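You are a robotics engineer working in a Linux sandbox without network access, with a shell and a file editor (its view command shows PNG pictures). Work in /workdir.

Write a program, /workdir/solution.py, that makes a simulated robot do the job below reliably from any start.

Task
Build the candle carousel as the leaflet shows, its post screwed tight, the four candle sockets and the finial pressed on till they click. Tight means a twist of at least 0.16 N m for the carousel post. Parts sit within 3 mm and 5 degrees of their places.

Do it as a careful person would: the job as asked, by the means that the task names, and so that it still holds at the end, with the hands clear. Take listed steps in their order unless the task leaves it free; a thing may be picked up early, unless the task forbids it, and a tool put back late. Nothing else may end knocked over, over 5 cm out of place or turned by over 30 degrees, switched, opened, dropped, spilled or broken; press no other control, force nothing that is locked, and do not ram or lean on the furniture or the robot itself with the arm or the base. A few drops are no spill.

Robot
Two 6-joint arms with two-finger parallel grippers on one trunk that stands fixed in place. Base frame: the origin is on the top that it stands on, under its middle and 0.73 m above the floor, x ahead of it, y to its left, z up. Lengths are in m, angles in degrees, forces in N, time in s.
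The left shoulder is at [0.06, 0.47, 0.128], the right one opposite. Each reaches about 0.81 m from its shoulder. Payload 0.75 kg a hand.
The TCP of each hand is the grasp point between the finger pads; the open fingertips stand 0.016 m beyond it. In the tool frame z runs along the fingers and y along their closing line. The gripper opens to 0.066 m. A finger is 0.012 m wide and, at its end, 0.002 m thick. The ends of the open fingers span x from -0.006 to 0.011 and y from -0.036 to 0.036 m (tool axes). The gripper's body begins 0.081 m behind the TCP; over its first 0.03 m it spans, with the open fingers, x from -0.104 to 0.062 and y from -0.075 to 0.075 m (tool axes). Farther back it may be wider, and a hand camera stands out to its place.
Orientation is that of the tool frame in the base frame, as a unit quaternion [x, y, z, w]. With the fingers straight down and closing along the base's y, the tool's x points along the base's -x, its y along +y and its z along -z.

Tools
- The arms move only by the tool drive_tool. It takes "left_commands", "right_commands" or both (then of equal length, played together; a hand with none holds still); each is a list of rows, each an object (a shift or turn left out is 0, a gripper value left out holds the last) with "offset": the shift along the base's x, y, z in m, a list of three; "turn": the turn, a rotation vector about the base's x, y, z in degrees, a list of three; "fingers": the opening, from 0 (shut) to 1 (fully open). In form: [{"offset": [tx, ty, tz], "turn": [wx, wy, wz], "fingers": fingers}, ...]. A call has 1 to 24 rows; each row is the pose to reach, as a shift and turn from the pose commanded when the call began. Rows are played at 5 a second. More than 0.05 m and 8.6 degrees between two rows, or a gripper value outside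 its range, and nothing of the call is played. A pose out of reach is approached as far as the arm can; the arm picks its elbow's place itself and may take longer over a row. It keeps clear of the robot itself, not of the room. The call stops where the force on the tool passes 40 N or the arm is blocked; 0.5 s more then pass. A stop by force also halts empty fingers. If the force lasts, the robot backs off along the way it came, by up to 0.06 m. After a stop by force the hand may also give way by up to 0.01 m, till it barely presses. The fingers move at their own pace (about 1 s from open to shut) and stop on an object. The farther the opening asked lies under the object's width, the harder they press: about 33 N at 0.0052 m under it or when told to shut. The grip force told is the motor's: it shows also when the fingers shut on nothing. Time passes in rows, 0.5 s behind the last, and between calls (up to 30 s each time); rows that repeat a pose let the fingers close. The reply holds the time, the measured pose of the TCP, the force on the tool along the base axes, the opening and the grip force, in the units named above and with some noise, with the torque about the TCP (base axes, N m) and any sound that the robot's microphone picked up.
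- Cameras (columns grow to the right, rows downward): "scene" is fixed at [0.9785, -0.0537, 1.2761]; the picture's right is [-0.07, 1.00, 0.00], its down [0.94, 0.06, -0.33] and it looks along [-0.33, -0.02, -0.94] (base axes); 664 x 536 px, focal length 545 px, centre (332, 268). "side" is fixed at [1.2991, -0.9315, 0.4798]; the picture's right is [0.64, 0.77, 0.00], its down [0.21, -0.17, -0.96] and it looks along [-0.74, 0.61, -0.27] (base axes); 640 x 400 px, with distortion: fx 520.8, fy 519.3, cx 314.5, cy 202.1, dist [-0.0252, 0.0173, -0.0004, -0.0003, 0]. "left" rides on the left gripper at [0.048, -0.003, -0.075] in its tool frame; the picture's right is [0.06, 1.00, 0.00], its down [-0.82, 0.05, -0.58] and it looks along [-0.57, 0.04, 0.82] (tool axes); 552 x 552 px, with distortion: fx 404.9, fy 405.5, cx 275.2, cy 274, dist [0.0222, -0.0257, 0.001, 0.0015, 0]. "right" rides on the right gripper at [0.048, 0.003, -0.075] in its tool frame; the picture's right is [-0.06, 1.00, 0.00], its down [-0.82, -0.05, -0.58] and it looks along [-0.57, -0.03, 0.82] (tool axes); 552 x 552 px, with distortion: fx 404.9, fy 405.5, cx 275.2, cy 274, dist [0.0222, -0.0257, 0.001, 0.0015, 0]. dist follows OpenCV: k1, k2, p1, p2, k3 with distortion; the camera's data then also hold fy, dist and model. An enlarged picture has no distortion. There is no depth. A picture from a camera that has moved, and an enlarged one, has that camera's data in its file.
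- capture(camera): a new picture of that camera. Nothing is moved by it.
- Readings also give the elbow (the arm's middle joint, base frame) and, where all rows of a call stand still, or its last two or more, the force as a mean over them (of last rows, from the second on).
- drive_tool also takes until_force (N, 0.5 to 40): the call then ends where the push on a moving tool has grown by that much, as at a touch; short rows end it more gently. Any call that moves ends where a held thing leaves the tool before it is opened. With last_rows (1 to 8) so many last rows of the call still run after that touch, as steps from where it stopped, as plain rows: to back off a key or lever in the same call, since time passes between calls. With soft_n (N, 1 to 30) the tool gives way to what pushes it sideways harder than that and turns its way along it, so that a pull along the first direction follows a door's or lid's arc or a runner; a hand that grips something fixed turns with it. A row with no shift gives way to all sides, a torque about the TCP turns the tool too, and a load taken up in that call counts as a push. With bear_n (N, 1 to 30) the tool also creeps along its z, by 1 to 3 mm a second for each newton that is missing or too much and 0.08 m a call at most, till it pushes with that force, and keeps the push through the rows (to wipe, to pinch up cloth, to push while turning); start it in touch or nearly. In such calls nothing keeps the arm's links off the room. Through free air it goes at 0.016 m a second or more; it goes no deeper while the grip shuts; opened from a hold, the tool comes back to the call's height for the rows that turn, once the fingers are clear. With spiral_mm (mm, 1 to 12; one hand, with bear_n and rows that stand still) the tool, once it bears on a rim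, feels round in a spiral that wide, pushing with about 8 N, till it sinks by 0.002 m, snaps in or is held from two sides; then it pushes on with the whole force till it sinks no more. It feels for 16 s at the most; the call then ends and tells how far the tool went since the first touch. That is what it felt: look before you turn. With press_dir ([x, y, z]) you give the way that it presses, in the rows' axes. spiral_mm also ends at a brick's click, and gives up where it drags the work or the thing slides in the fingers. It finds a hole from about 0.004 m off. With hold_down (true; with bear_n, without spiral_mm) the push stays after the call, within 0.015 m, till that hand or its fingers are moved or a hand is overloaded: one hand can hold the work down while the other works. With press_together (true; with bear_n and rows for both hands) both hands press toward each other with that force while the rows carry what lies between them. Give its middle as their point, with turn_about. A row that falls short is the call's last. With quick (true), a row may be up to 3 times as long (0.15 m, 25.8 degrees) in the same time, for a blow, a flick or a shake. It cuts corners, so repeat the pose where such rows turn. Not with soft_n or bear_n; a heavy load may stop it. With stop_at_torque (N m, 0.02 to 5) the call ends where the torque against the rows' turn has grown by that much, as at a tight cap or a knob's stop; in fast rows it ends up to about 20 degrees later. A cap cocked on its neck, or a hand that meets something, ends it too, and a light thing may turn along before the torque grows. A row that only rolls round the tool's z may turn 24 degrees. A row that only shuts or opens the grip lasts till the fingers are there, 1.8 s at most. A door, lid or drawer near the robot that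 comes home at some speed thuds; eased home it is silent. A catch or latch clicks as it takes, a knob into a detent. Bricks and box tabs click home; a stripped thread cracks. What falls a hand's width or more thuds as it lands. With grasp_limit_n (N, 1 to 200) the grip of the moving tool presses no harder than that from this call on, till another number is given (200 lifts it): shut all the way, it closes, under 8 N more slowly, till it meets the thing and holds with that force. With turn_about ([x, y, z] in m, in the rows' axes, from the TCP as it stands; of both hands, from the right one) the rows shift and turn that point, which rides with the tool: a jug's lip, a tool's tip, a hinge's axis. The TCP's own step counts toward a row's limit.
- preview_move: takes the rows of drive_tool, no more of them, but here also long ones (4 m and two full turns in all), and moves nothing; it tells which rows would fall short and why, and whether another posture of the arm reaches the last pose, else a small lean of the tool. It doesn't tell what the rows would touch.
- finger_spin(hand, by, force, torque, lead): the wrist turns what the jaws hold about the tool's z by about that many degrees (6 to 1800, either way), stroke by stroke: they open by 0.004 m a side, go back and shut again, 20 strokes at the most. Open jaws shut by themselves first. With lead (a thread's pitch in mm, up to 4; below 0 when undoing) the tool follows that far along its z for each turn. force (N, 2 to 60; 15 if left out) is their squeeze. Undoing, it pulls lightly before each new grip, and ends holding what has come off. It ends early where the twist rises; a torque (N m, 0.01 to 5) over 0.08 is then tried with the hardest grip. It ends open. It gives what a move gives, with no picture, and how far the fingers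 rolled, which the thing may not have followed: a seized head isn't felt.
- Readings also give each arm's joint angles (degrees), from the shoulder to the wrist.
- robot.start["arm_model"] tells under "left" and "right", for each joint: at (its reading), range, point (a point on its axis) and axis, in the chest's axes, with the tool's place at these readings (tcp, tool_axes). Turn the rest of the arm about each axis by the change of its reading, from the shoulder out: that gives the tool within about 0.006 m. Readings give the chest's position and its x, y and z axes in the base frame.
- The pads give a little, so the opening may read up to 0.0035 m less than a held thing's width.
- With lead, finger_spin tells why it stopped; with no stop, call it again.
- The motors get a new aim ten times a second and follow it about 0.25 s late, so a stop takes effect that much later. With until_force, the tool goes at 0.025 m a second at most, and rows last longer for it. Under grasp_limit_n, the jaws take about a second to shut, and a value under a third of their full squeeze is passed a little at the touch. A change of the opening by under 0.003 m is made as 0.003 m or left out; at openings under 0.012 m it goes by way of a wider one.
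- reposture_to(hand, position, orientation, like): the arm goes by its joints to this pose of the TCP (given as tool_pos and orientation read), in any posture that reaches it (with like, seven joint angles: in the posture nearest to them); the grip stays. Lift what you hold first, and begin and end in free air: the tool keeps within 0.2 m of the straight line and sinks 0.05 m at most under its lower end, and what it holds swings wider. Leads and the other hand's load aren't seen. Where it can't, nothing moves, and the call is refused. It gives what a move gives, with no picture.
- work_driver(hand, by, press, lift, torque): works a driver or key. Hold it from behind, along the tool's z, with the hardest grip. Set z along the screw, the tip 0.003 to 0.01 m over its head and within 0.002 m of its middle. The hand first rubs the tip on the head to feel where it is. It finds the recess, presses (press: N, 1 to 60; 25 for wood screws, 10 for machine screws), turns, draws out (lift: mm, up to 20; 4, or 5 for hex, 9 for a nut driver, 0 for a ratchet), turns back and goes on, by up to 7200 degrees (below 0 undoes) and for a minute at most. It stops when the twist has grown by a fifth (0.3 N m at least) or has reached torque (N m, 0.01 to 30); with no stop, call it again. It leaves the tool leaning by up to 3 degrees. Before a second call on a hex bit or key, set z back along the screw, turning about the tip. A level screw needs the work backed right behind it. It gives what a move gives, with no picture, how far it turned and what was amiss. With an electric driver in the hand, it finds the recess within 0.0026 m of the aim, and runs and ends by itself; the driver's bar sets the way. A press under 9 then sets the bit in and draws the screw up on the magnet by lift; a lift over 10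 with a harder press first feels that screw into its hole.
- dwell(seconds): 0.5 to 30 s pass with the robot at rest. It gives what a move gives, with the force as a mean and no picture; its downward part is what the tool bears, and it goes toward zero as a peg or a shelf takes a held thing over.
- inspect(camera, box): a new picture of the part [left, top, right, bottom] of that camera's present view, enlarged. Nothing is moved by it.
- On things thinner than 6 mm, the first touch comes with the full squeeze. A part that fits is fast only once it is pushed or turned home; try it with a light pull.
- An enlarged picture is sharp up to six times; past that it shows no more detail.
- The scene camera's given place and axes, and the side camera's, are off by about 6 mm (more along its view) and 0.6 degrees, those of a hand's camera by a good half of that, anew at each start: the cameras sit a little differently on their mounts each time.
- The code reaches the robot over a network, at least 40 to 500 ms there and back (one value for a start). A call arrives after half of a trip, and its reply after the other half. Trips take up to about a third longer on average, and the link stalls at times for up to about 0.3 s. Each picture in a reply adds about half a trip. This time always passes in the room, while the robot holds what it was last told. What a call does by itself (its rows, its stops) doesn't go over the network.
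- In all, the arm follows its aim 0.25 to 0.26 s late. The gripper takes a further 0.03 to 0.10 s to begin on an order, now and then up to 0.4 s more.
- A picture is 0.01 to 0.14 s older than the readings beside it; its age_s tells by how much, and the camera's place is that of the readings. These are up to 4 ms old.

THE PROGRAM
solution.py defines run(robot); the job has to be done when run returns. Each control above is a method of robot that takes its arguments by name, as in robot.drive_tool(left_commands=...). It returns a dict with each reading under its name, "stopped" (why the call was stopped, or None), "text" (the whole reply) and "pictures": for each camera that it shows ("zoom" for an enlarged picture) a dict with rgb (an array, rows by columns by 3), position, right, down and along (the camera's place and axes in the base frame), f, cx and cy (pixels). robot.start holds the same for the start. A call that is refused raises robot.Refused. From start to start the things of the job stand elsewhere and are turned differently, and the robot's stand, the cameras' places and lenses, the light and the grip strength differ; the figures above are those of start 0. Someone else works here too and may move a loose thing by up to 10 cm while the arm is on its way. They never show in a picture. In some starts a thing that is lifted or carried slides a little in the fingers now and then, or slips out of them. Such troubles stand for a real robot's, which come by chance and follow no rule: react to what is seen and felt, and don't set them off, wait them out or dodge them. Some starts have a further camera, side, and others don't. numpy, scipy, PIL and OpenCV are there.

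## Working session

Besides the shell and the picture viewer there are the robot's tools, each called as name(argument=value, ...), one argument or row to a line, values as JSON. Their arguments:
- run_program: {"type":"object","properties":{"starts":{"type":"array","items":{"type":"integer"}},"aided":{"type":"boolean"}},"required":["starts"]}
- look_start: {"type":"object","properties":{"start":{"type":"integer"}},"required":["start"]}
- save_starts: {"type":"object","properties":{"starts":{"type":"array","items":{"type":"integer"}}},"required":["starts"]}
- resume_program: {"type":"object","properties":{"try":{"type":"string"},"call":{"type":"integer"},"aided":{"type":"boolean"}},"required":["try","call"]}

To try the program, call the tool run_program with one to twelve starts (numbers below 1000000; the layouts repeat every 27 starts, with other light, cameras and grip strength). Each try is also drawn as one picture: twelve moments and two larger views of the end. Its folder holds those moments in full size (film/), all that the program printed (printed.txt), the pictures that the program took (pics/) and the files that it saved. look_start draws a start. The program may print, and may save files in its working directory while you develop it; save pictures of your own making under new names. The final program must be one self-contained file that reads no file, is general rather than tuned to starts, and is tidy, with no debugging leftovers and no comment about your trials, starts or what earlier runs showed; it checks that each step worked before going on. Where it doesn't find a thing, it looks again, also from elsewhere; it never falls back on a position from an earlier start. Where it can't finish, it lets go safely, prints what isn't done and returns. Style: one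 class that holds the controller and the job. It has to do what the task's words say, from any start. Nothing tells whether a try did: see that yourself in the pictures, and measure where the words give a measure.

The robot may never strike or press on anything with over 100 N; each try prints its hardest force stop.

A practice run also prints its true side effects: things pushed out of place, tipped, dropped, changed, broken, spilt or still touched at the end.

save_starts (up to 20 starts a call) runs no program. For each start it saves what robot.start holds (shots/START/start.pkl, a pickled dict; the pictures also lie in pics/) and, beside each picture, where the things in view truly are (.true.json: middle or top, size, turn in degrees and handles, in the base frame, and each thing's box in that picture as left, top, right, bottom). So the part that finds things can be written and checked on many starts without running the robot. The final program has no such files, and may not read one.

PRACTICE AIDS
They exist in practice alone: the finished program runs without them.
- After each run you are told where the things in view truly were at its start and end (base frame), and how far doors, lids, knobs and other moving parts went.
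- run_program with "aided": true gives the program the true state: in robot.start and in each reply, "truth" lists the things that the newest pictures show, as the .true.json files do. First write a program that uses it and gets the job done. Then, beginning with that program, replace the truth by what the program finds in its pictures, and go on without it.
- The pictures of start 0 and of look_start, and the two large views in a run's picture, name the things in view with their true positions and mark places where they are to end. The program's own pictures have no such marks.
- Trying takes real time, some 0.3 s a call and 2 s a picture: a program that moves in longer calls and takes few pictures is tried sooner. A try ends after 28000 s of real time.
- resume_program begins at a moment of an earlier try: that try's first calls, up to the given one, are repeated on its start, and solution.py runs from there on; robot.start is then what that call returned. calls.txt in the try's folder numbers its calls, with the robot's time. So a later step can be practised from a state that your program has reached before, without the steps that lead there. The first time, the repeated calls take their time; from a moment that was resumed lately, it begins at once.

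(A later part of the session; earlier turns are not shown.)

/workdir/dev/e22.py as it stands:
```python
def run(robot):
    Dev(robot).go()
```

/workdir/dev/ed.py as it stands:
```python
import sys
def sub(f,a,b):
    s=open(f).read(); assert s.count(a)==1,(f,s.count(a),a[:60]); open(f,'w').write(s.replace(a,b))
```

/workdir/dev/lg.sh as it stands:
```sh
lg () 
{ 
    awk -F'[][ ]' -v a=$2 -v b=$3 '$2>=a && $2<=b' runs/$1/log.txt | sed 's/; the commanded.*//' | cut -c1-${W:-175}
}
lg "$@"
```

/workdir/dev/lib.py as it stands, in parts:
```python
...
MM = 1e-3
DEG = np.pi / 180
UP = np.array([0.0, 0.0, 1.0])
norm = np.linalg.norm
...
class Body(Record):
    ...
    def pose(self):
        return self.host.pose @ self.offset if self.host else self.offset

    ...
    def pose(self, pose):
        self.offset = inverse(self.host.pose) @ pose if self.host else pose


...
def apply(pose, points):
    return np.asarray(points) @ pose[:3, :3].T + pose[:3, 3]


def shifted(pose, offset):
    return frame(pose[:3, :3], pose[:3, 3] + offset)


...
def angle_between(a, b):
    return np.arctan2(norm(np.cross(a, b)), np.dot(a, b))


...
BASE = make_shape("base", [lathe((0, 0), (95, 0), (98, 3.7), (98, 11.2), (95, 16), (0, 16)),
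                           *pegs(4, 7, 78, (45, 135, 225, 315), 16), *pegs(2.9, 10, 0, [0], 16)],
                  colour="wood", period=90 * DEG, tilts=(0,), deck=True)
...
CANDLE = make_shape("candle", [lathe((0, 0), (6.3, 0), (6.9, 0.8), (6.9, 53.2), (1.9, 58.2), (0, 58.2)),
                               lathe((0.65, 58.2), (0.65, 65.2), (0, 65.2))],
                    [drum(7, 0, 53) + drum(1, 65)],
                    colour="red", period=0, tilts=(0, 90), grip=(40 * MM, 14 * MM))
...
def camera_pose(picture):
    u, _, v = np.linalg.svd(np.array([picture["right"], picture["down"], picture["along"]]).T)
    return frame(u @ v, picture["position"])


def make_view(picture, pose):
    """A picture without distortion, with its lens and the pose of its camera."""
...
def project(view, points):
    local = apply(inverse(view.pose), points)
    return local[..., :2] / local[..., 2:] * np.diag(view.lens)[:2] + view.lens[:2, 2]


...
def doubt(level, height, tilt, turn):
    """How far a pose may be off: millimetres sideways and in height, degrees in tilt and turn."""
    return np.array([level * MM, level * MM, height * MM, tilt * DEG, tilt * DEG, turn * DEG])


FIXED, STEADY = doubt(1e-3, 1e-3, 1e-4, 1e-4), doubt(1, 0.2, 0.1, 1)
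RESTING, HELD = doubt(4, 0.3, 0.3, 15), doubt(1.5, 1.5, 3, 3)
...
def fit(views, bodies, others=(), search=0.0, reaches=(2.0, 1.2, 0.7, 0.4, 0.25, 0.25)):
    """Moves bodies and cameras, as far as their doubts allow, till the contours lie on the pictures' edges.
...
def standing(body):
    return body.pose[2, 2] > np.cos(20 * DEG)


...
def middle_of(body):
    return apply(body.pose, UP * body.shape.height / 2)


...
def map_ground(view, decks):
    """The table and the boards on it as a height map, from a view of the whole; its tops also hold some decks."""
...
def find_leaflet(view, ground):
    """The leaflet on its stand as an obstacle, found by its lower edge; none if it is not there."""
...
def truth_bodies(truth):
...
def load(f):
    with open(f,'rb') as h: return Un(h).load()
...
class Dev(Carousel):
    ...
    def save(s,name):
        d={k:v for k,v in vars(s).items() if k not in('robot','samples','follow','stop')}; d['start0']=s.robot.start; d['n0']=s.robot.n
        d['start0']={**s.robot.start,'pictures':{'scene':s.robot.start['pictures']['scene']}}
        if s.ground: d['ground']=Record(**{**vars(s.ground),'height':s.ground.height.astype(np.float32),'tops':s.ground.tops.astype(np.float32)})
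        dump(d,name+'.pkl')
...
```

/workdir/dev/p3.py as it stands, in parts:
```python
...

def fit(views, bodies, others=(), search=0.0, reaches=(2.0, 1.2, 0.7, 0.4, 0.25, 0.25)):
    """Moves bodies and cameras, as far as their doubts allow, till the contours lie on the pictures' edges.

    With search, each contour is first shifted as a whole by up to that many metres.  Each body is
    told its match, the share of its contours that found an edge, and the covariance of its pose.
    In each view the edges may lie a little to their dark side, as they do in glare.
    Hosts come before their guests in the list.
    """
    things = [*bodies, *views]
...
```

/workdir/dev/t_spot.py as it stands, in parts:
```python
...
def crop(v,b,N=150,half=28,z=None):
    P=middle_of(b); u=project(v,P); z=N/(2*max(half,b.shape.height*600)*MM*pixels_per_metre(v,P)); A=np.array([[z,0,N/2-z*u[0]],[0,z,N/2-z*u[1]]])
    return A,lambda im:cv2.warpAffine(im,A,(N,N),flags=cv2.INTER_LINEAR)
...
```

View /tmp/m.png

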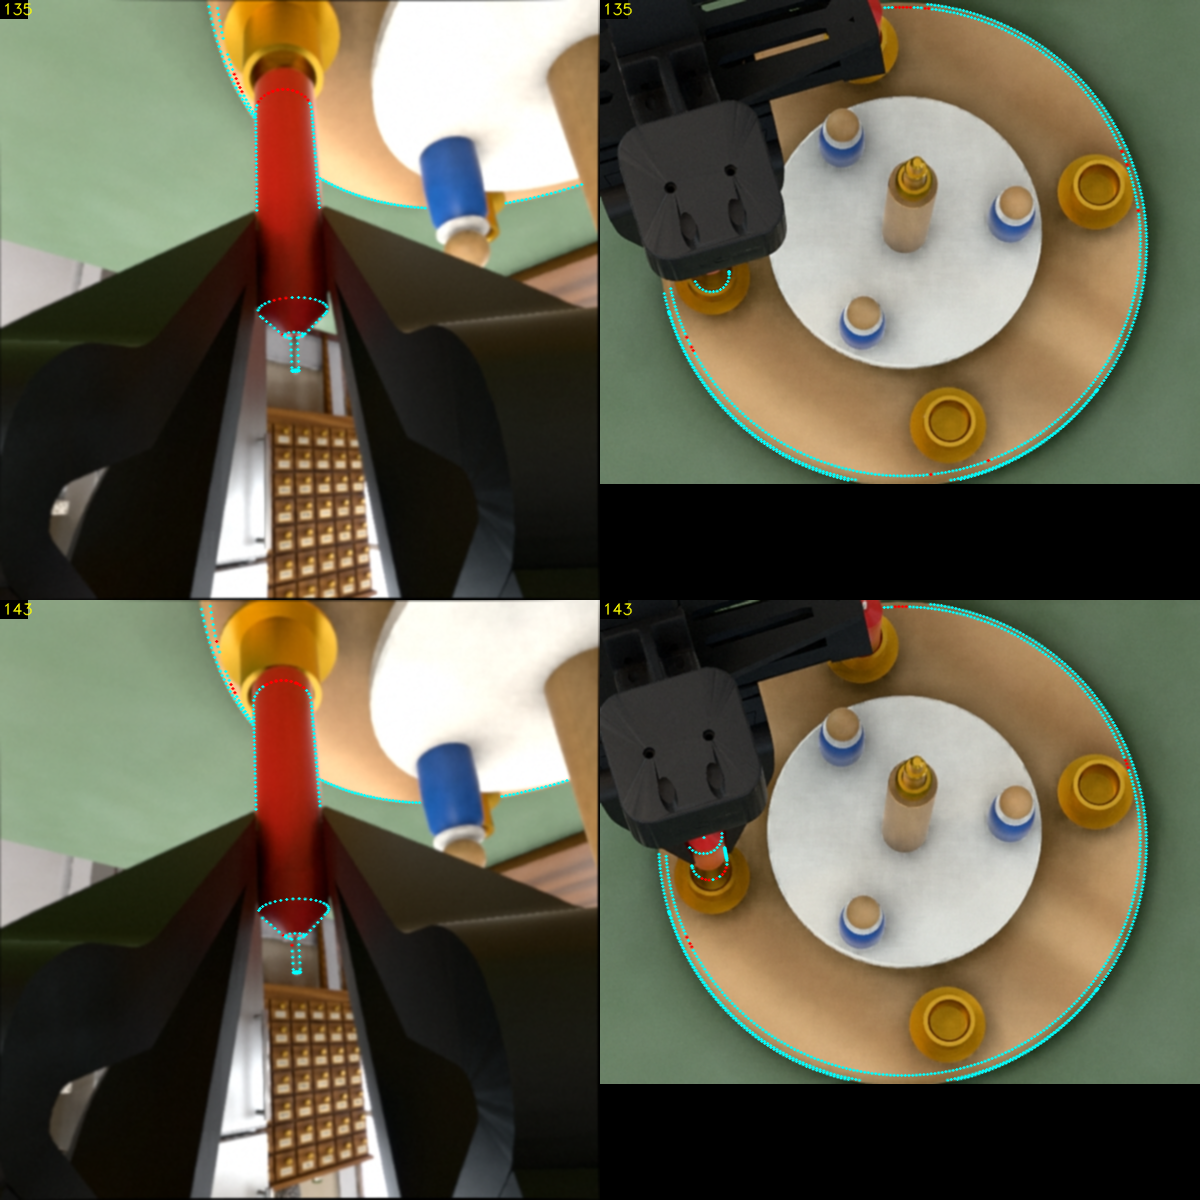

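```bash
cd /workdir/dev; W=150 ./lg.sh 033_start42 1215 1256 | sed 's/| base \S* \S* \S* vs(\(\S* \S* \S*\)[^|]*/| b(\1) /'; cat > t_c2.py <<'E'
import sys
from lib import *
r='runs/033_start42'; off=np.array([-3.2,-.9,0])*MM
for k in range(122,145,2):
    m=load(r+'/m%03d.pkl'%k); T=truth_bodies(m['truth']); B=m['bodies']; b=B[-1]
    if b.shape is not CANDLE: continue
    t=min([t for t in T if t.shape is b.shape],key=lambda t:norm(middle_of(t)-middle_of(b)))
    V=m['views']; P=[v.pose for v in V]; A=[a.pose for a in B]; row=[]
    e=lambda:'(%.1f %.1f %.1f) t%.1f m%.2f'%(*((middle_of(b)-middle_of(t)-off)/MM),angle_between(b.pose[:3,2],UP)/DEG,b.match)
    row.append(e())
    for reaches in ((2,1.2,.7,.4,.25,.25),(4,2,1.2,.7,.4,.25,.25),(6,4,2,1.2,.7,.4,.25,.25)):
        for v,p in zip(V,P): v.pose=p; v.doubt=FIXED
        V[0].doubt=doubt(1,1,.25,.25)
        for a,p in zip(B,A): a.pose=p; a.doubt=STEADY
        b.doubt=HELD; fit(V,B,m['others'],reaches=reaches); row.append(e())
    print(k,*row,sep=' | ')
E
python t_c2.py
```

```text
[1216 4266s]   m119 tool 0.2mm 0.2d | b(-3.1 -0.8 -0.0) | cand 1.2mm 0.2d m0.75 vs(-3.5 -0.1 -0.4 t1/0)
[1216 4266s]   sits [ 0.7 -0.1  0.8]
[1218 4274s] SURVEY c1218 done 10
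[1220 4280s]   base 0.1mm 0.2d m0.88  vs(-3.2 -0.8 -0.0 t0/0 y0) pics 2 lost [] unseen [] short []
[1220 4283s] CHOOSE candle right lean30 c0.1 [ 637. -336.   10.]  -> seat [506.  -8.  28.] 
[1223 4295s]   m120 tool 0.2mm 0.0d | cand 3.7mm 1.8d m0.94 vs(-3.1 0.5 1.2 t2/0)
[1225 4299s]   m121 tool 0.5mm 0.1d | cand 0.3mm 0.7d m0.89 vs(-2.7 0.4 1.1 t1/0)
[1230 4311s]   grip [ 1.1  0.3 -2.3 -0.6  1.1  0.3] w12.6 G26 m0.86  vs(-3.9 0.6 2.3 t0/0)
[1233 4322s]   grip [-0.6 -0.5  4.8  0.5 -0.4 -0.3] w12.6 G26 m0.63  vs(-1.8 1.8 -3.1 t1/0)
[1236 4329s]   grip [-2.3 -0.2 -2.1  0.2 -1.3 -0.1] w12.6 G26 m0.68  vs(-1.2 2.2 -0.1 t1/0)
[1239 4337s]   m122 tool 0.9mm 0.3d | b(-3.1 -0.9 -0.1) | cand 0.8mm 0.1d m0.63 vs(-1.3 0.9 0.4 t1/0)
[1247 4357s]   m123 tool 0.3mm 0.1d | b(-3.1 -0.9 -0.2) | cand 0.3mm 0.2d m0.72 vs(-1.4 0.7 -0.2 t0/0)
[1256 4387s]   lowered 3 calls [ 0.  -0.9 14.4  0.   0.2 -0.3]
122 | (1.9 1.8 0.4) t0.5 m0.00 | (1.2 1.1 0.8) t0.3 m0.69 | (0.4 0.4 0.9) t1.7 m0.73 | (0.4 0.5 0.9) t1.7 m0.73
124 | (2.6 1.8 0.2) t0.3 m0.00 | (2.1 1.1 0.5) t0.2 m0.72 | (1.5 0.6 0.4) t3.2 m0.80 | (1.5 0.6 0.4) t3.2 m0.79
126 | (2.7 2.0 -0.6) t0.5 m0.00 | (2.1 1.6 -0.3) t0.5 m0.79 | (1.3 0.7 -0.2) t1.8 m0.78 | (1.3 0.7 -0.2) t1.8 m0.78
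128 | (2.4 1.9 -0.6) t0.9 m0.00 | (2.0 1.6 -0.4) t1.1 m0.76 | (1.1 0.7 -0.4) t3.8 m0.72 | (1.1 0.7 -0.4) t3.8 m0.72
130 | (2.3 1.8 -0.7) t0.3 m0.00 | (1.9 1.5 -0.6) t0.3 m0.70 | (1.0 0.6 -0.5) t2.3 m0.86 | (1.0 0.6 -0.5) t2.3 m0.86
132 | (2.0 2.1 -0.6) t0.5 m0.00 | (1.5 1.7 -0.5) t0.5 m0.71 | (0.8 1.1 -0.6) t3.0 m0.77 | (0.8 1.1 -0.6) t3.0 m0.77
134 | (3.1 2.3 0.1) t1.1 m0.00 | (3.6 2.6 -0.5) t0.6 m0.58 | (3.6 2.6 -0.5) t0.6 m0.58 | (3.6 2.6 -0.5) t0.6 m0.58
136 | (2.5 2.8 -0.4) t1.0 m0.00 | (2.7 2.9 -0.7) t1.5 m0.69 | (2.7 2.9 -0.7) t1.5 m0.69 | (2.7 2.9 -0.7) t1.5 m0.70
138 | (1.8 2.4 -0.2) t1.3 m0.00 | (1.5 2.1 -0.3) t1.9 m0.72 | (-0.3 0.7 0.3) t4.0 m0.88 | (-0.3 0.7 0.3) t4.0 m0.88
140 | (0.8 1.5 0.0) t1.4 m0.00 | (0.6 1.0 -0.3) t0.6 m0.85 | (0.5 1.0 -0.2) t0.7 m0.86 | (0.5 1.0 -0.2) t0.6 m0.86
142 | (2.4 2.3 -1.0) t1.3 m0.00 | (1.9 1.7 -0.8) t1.8 m0.67 | (0.8 1.0 -0.7) t4.5 m0.77 | (0.7 1.0 -0.7) t4.5 m0.77
144 | (2.4 2.0 -1.4) t2.6 m0.00 | (1.9 1.4 -1.3) t3.5 m0.73 | (0.7 0.5 -0.9) t5.4 m0.86 | (0.7 0.5 -0.9) t5.4 m0.86
```

```bash
cd /workdir/dev; cat > t_re.py <<'E'
import sys,glob,collections
from lib import *
R=((2,1.2,.7,.4,.25,.25),(4,2,1.2,.7,.4,.25),(3,2,1.2,.7,.4,.25))
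rng=np.random.default_rng(0); out=collections.defaultdict(list)
for r in sys.argv[1:]:
    r='runs/033_start'+r; off=None
    for f in sorted(glob.glob(r+'/m*.pkl')):
        m=load(f); T=truth_bodies(m['truth']); B=m['bodies']
        tr=lambda b:min([t for t in T if t.shape is b.shape],key=lambda t:norm(middle_of(t)-middle_of(b)),default=None)
        for b in B:
            if b.shape is BASE and tr(b) and abs((middle_of(b)-middle_of(tr(b)))[2])<.0004: off=middle_of(b)-middle_of(tr(b))
        b=B[-1]; t=tr(b)
        if off is None or t is None or b.shape is BASE or not standing(t) or len(B)<2: continue
        if rng.random()>{'socket':.15,'candle':.25,'figure':.3,'post':.25}.get(b.shape.name,.6): continue
        z=.0295 if b.shape is CANDLE else b.shape.height/2; c=apply(t.pose,UP*z)+off
        if norm(c-apply(b.pose,UP*z))>.012: continue
        V=m['views']; P=[v.pose for v in V]; A=[a.pose for a in B]; row=[]
        for noise in (np.zeros(3),rng.normal(size=3)*1.3*MM):
          for reaches in R:
            for v,p in zip(V,P): v.pose=p; v.doubt=FIXED
            V[0].doubt=doubt(1,1,.25,.25)
            for a,p in zip(B,A): a.pose=p; a.doubt=STEADY
            b.pose=shifted(A[-1],noise); b.doubt=HELD
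            fit(V,B,m['others'],reaches=reaches)
            e=(apply(b.pose,UP*z)-c)/MM; row.append([norm(e),b.match])
        out[b.shape.name].append(row)
for k in sorted(out):
    a=np.array(out[k]); print('%-10s'%(k,),'%3d'%len(a),' | '.join('%.2f max%.1f m%.2f'%(np.sqrt((a[:,i,0]**2).mean()),a[:,i,0].max(),a[:,i,1].mean()) for i in range(6)))
E
export OMP_NUM_THREADS=1 OPENBLAS_NUM_THREADS=1; (timeout 560 python t_re.py 13 31 32 41 > /tmp/a.txt 2>&1) & (timeout 560 python t_re.py 37 38 39 42 > /tmp/b.txt 2>&1); wait; cat /tmp/a.txt /tmp/b.txt
```

```text
candle      15 1.02 max1.8 m0.85 | 1.01 max1.8 m0.85 | 1.01 max1.8 m0.85 | 1.56 max4.6 m0.77 | 1.11 max2.8 m0.86 | 1.15 max2.8 m0.82
figure      20 1.58 max2.2 m0.81 | 1.61 max2.2 m0.81 | 1.58 max2.2 m0.81 | 2.09 max5.8 m0.74 | 1.62 max2.3 m0.81 | 1.71 max3.6 m0.76
finial      17 1.06 max1.8 m0.87 | 1.06 max1.8 m0.87 | 1.06 max1.8 m0.87 | 1.13 max1.7 m0.84 | 1.10 max1.7 m0.85 | 1.13 max1.7 m0.84
post        26 1.29 max4.1 m0.87 | 1.06 max1.6 m0.87 | 1.29 max4.1 m0.87 | 1.91 max4.4 m0.82 | 1.34 max3.1 m0.86 | 1.78 max4.2 m0.84
socket      21 0.86 max1.5 m0.87 | 0.86 max1.5 m0.87 | 0.86 max1.5 m0.87 | 1.68 max4.3 m0.77 | 0.88 max1.5 m0.85 | 1.21 max3.0 m0.82
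turntable   20 4.86 max9.2 m0.69 | 4.90 max9.2 m0.69 | 4.90 max9.2 m0.69 | 5.13 max9.2 m0.66 | 4.93 max9.2 m0.69 | 4.95 max9.2 m0.68
wheel       10 0.89 max1.2 m0.83 | 0.89 max1.2 m0.83 | 0.89 max1.2 m0.83 | 0.90 max1.2 m0.83 | 0.90 max1.2 m0.83 | 0.90 max1.2 m0.83
candle      22 2.06 max4.5 m0.81 | 1.82 max4.6 m0.83 | 1.91 max4.6 m0.82 | 2.78 max7.0 m0.71 | 2.22 max5.6 m0.82 | 2.24 max5.5 m0.82
figure      13 1.69 max2.4 m0.81 | 1.68 max2.4 m0.81 | 1.68 max2.4 m0.81 | 1.78 max2.4 m0.78 | 1.67 max2.4 m0.81 | 1.67 max2.4 m0.81
finial      18 0.78 max1.5 m0.84 | 0.78 max1.5 m0.84 | 0.78 max1.5 m0.84 | 1.14 max2.7 m0.76 | 0.84 max1.5 m0.83 | 0.84 max1.5 m0.83
post        27 0.94 max1.5 m0.88 | 0.95 max1.9 m0.88 | 0.93 max1.6 m0.88 | 2.06 max4.4 m0.77 | 1.13 max2.8 m0.87 | 1.16 max2.8 m0.84
socket      25 0.78 max1.4 m0.85 | 0.78 max1.4 m0.85 | 0.78 max1.4 m0.85 | 1.61 max4.8 m0.75 | 1.07 max3.8 m0.83 | 1.09 max3.9 m0.83
turntable    9 2.64 max4.9 m0.70 | 2.81 max5.1 m0.71 | 2.79 max5.1 m0.70 | 2.42 max3.9 m0.66 | 2.51 max4.5 m0.70 | 2.40 max4.5 m0.69
wheel       11 0.97 max1.6 m0.83 | 0.97 max1.6 m0.82 | 0.97 max1.6 m0.83 | 0.97 max1.6 m0.83 | 0.97 max1.6 m0.83 | 0.97 max1.6 m0.83
```

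```bash
cd /workdir/dev; PYTHONPATH=. python - <<'E'
from ed import sub
sub('p3.py','reaches=(2.0, 1.2, 0.7, 0.4, 0.25, 0.25)):','reaches=(4, 2, 1.2, 0.7, 0.4, 0.25)):')
E
./mk e22.py; ls shots; python - <<'E'
import json,glob
import numpy as np, cv2
from PIL import Image
ims=[]
for s in sorted(glob.glob('/workdir/shots/*'),key=lambda s:int(s.split('/')[-1]))[:16]:
    f=glob.glob(s+'/pics/*scene.png')[0]; t=json.load(open(f.replace('.png','.true.json')))
    L=[x for x in (t if isinstance(t,list) else t.get('things',[])) if 'leaflet' in x['name']]
    if not L: print(s,'none'); continue
    b=L[0]['box']; im=Image.open(f).crop([int(x) for x in b]).resize((375,200),Image.LANCZOS); ims.append(np.array(im)[...,:3])
ims+= [ims[0]*0]*(-len(ims)%4)
Image.fromarray(np.vstack([np.hstack(ims[i:i+4]) for i in range(0,len(ims),4)])).save('/tmp/m.png')
E
```

```text
0
1
10
11
12
13
14
15
16
2
3
4
5
6
7
8
9
/workdir/shots/0 none
/workdir/shots/1 none
/workdir/shots/2 none
/workdir/shots/3 none
/workdir/shots/4 none
/workdir/shots/5 none
/workdir/shots/6 none
/workdir/shots/7 none
/workdir/shots/8 none
/workdir/shots/9 none
/workdir/shots/10 none
/workdir/shots/11 none
/workdir/shots/12 none
/workdir/shots/13 none
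/workdir/shots/14 none
/workdir/shots/15 noneTraceback (most recent call last):
  File "<stdin>", line 10, in <module>
IndexError: list index out of range
```

View /tmp/m.png

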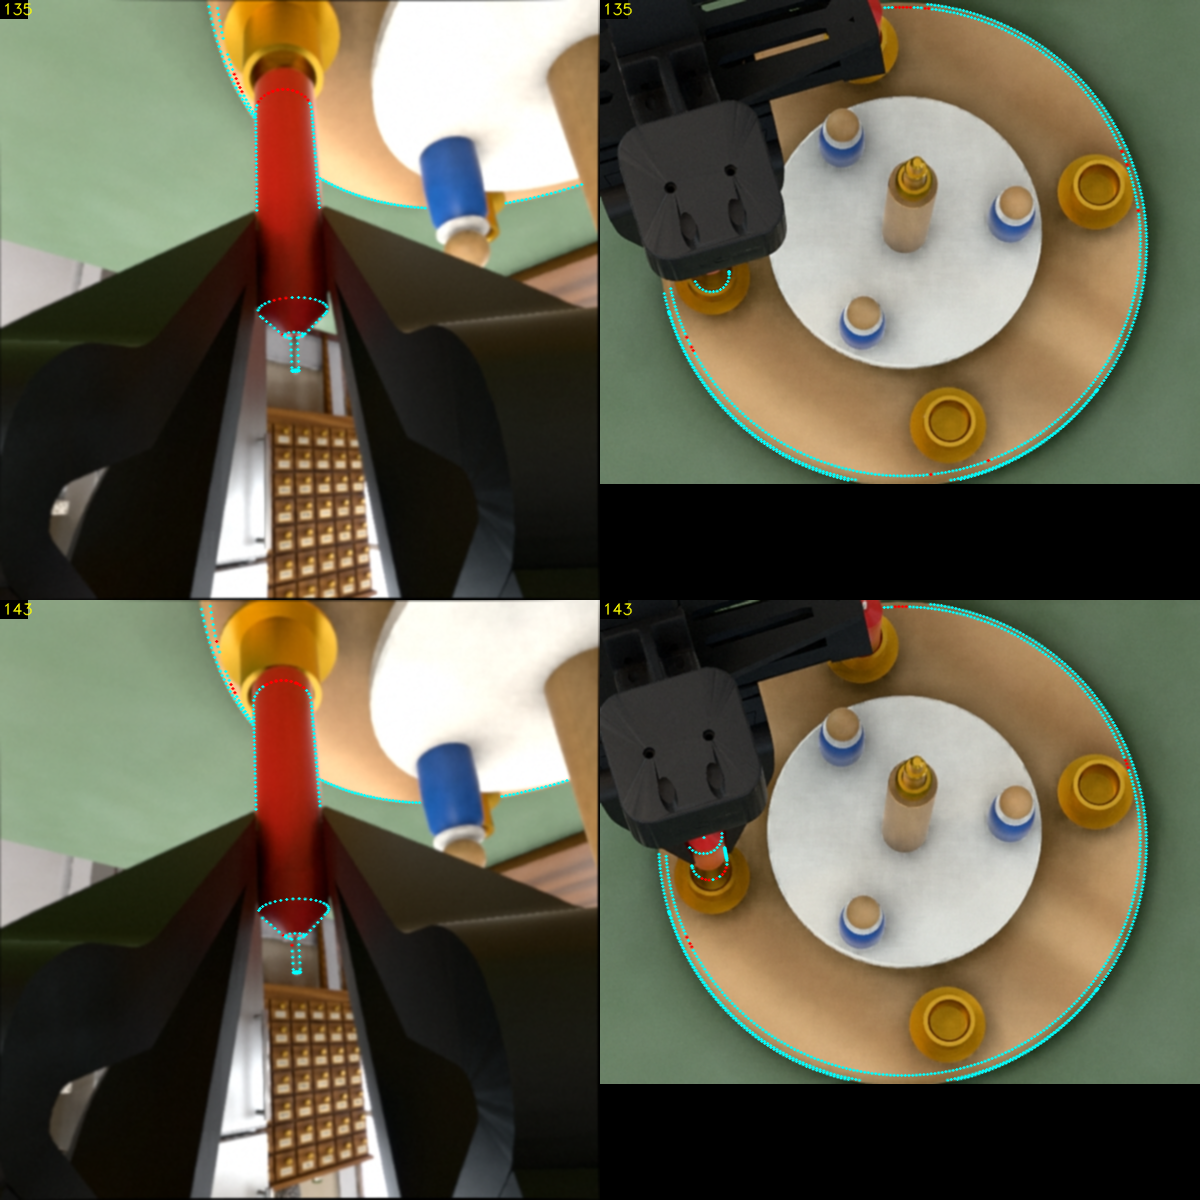

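```bash
cd /workdir/dev; python - <<'E'
import glob,pickle
from lib import *
from PIL import Image
ims=[]
for s in range(16):
    st=pickle.load(open(f'/workdir/shots/{s}/start.pkl','rb')); p=st['pictures']['scene']
    v=make_view(p,camera_pose(p)); g=map_ground(v,[]); L=find_leaflet(v,g)
    u=project(v,apply(L[0].pose,L[0].shape.cloud)); a,b=u.min(0).astype(int),u.max(0).astype(int)
    ims.append(cv2.resize(p['rgb'][max(a[1],0):b[1],a[0]:b[0]],(390,280),interpolation=cv2.INTER_LANCZOS4))
Image.fromarray(np.vstack([np.hstack(ims[i:i+4]) for i in range(0,len(ims),4)])).save('/tmp/m.png')
E
```

```text
  File "<stdin>", line 8, in <module>
IndexError: list index out of range
```

View /tmp/m.png

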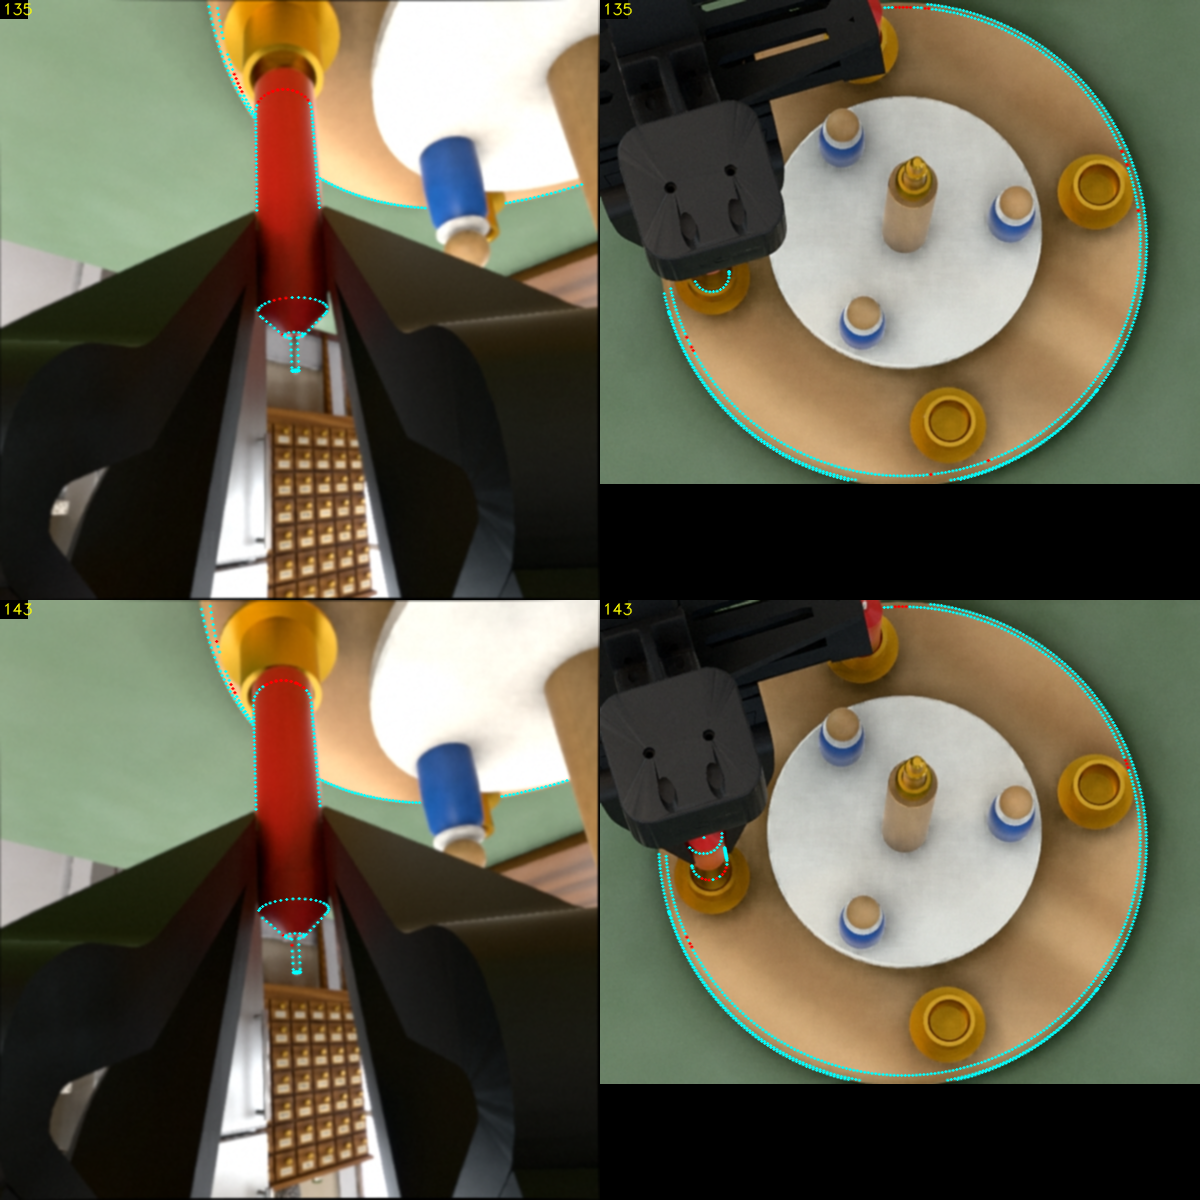

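```bash
cd /workdir/dev; python - <<'E'
import glob,pickle
from lib import *
from PIL import Image
ims=[]
for s in range(16):
    st=pickle.load(open(f'/workdir/shots/{s}/start.pkl','rb')); p=st['pictures']['scene']
    v=make_view(p,camera_pose(p)); g=map_ground(v,[]); L=find_leaflet(v,g)
    v.image=cv2.GaussianBlur(p['rgb'].astype(np.float32),(0,0),.8); L2=find_leaflet(v,map_ground(v,[]))
    print(s,len(L),len(L2),end='; ')
    u=project(v,np.array([[.1,-.25,.25],[.1,.3,.25],[.33,-.25,0],[.33,.3,0]])); a,b=u.min(0).astype(int),u.max(0).astype(int)
    ims.append(cv2.resize(p['rgb'][max(a[1],0):b[1],max(a[0],0):b[0]],(390,220),interpolation=cv2.INTER_LANCZOS4))
Image.fromarray(np.vstack([np.hstack(ims[i:i+4]) for i in range(0,len(ims),4)])).save('/tmp/m.png'); print('ok')
E
```

```text
0 1 1; 1 1 1; 2 1 1; 3 1 1; 4 1 1; 5 1 1; 6 0 0; 7 1 1; 8 1 1; 9 1 1; 10 1 1; 11 1 1; 12 1 1; 13 1 1; 14 1 1; 15 1 1; ok
```

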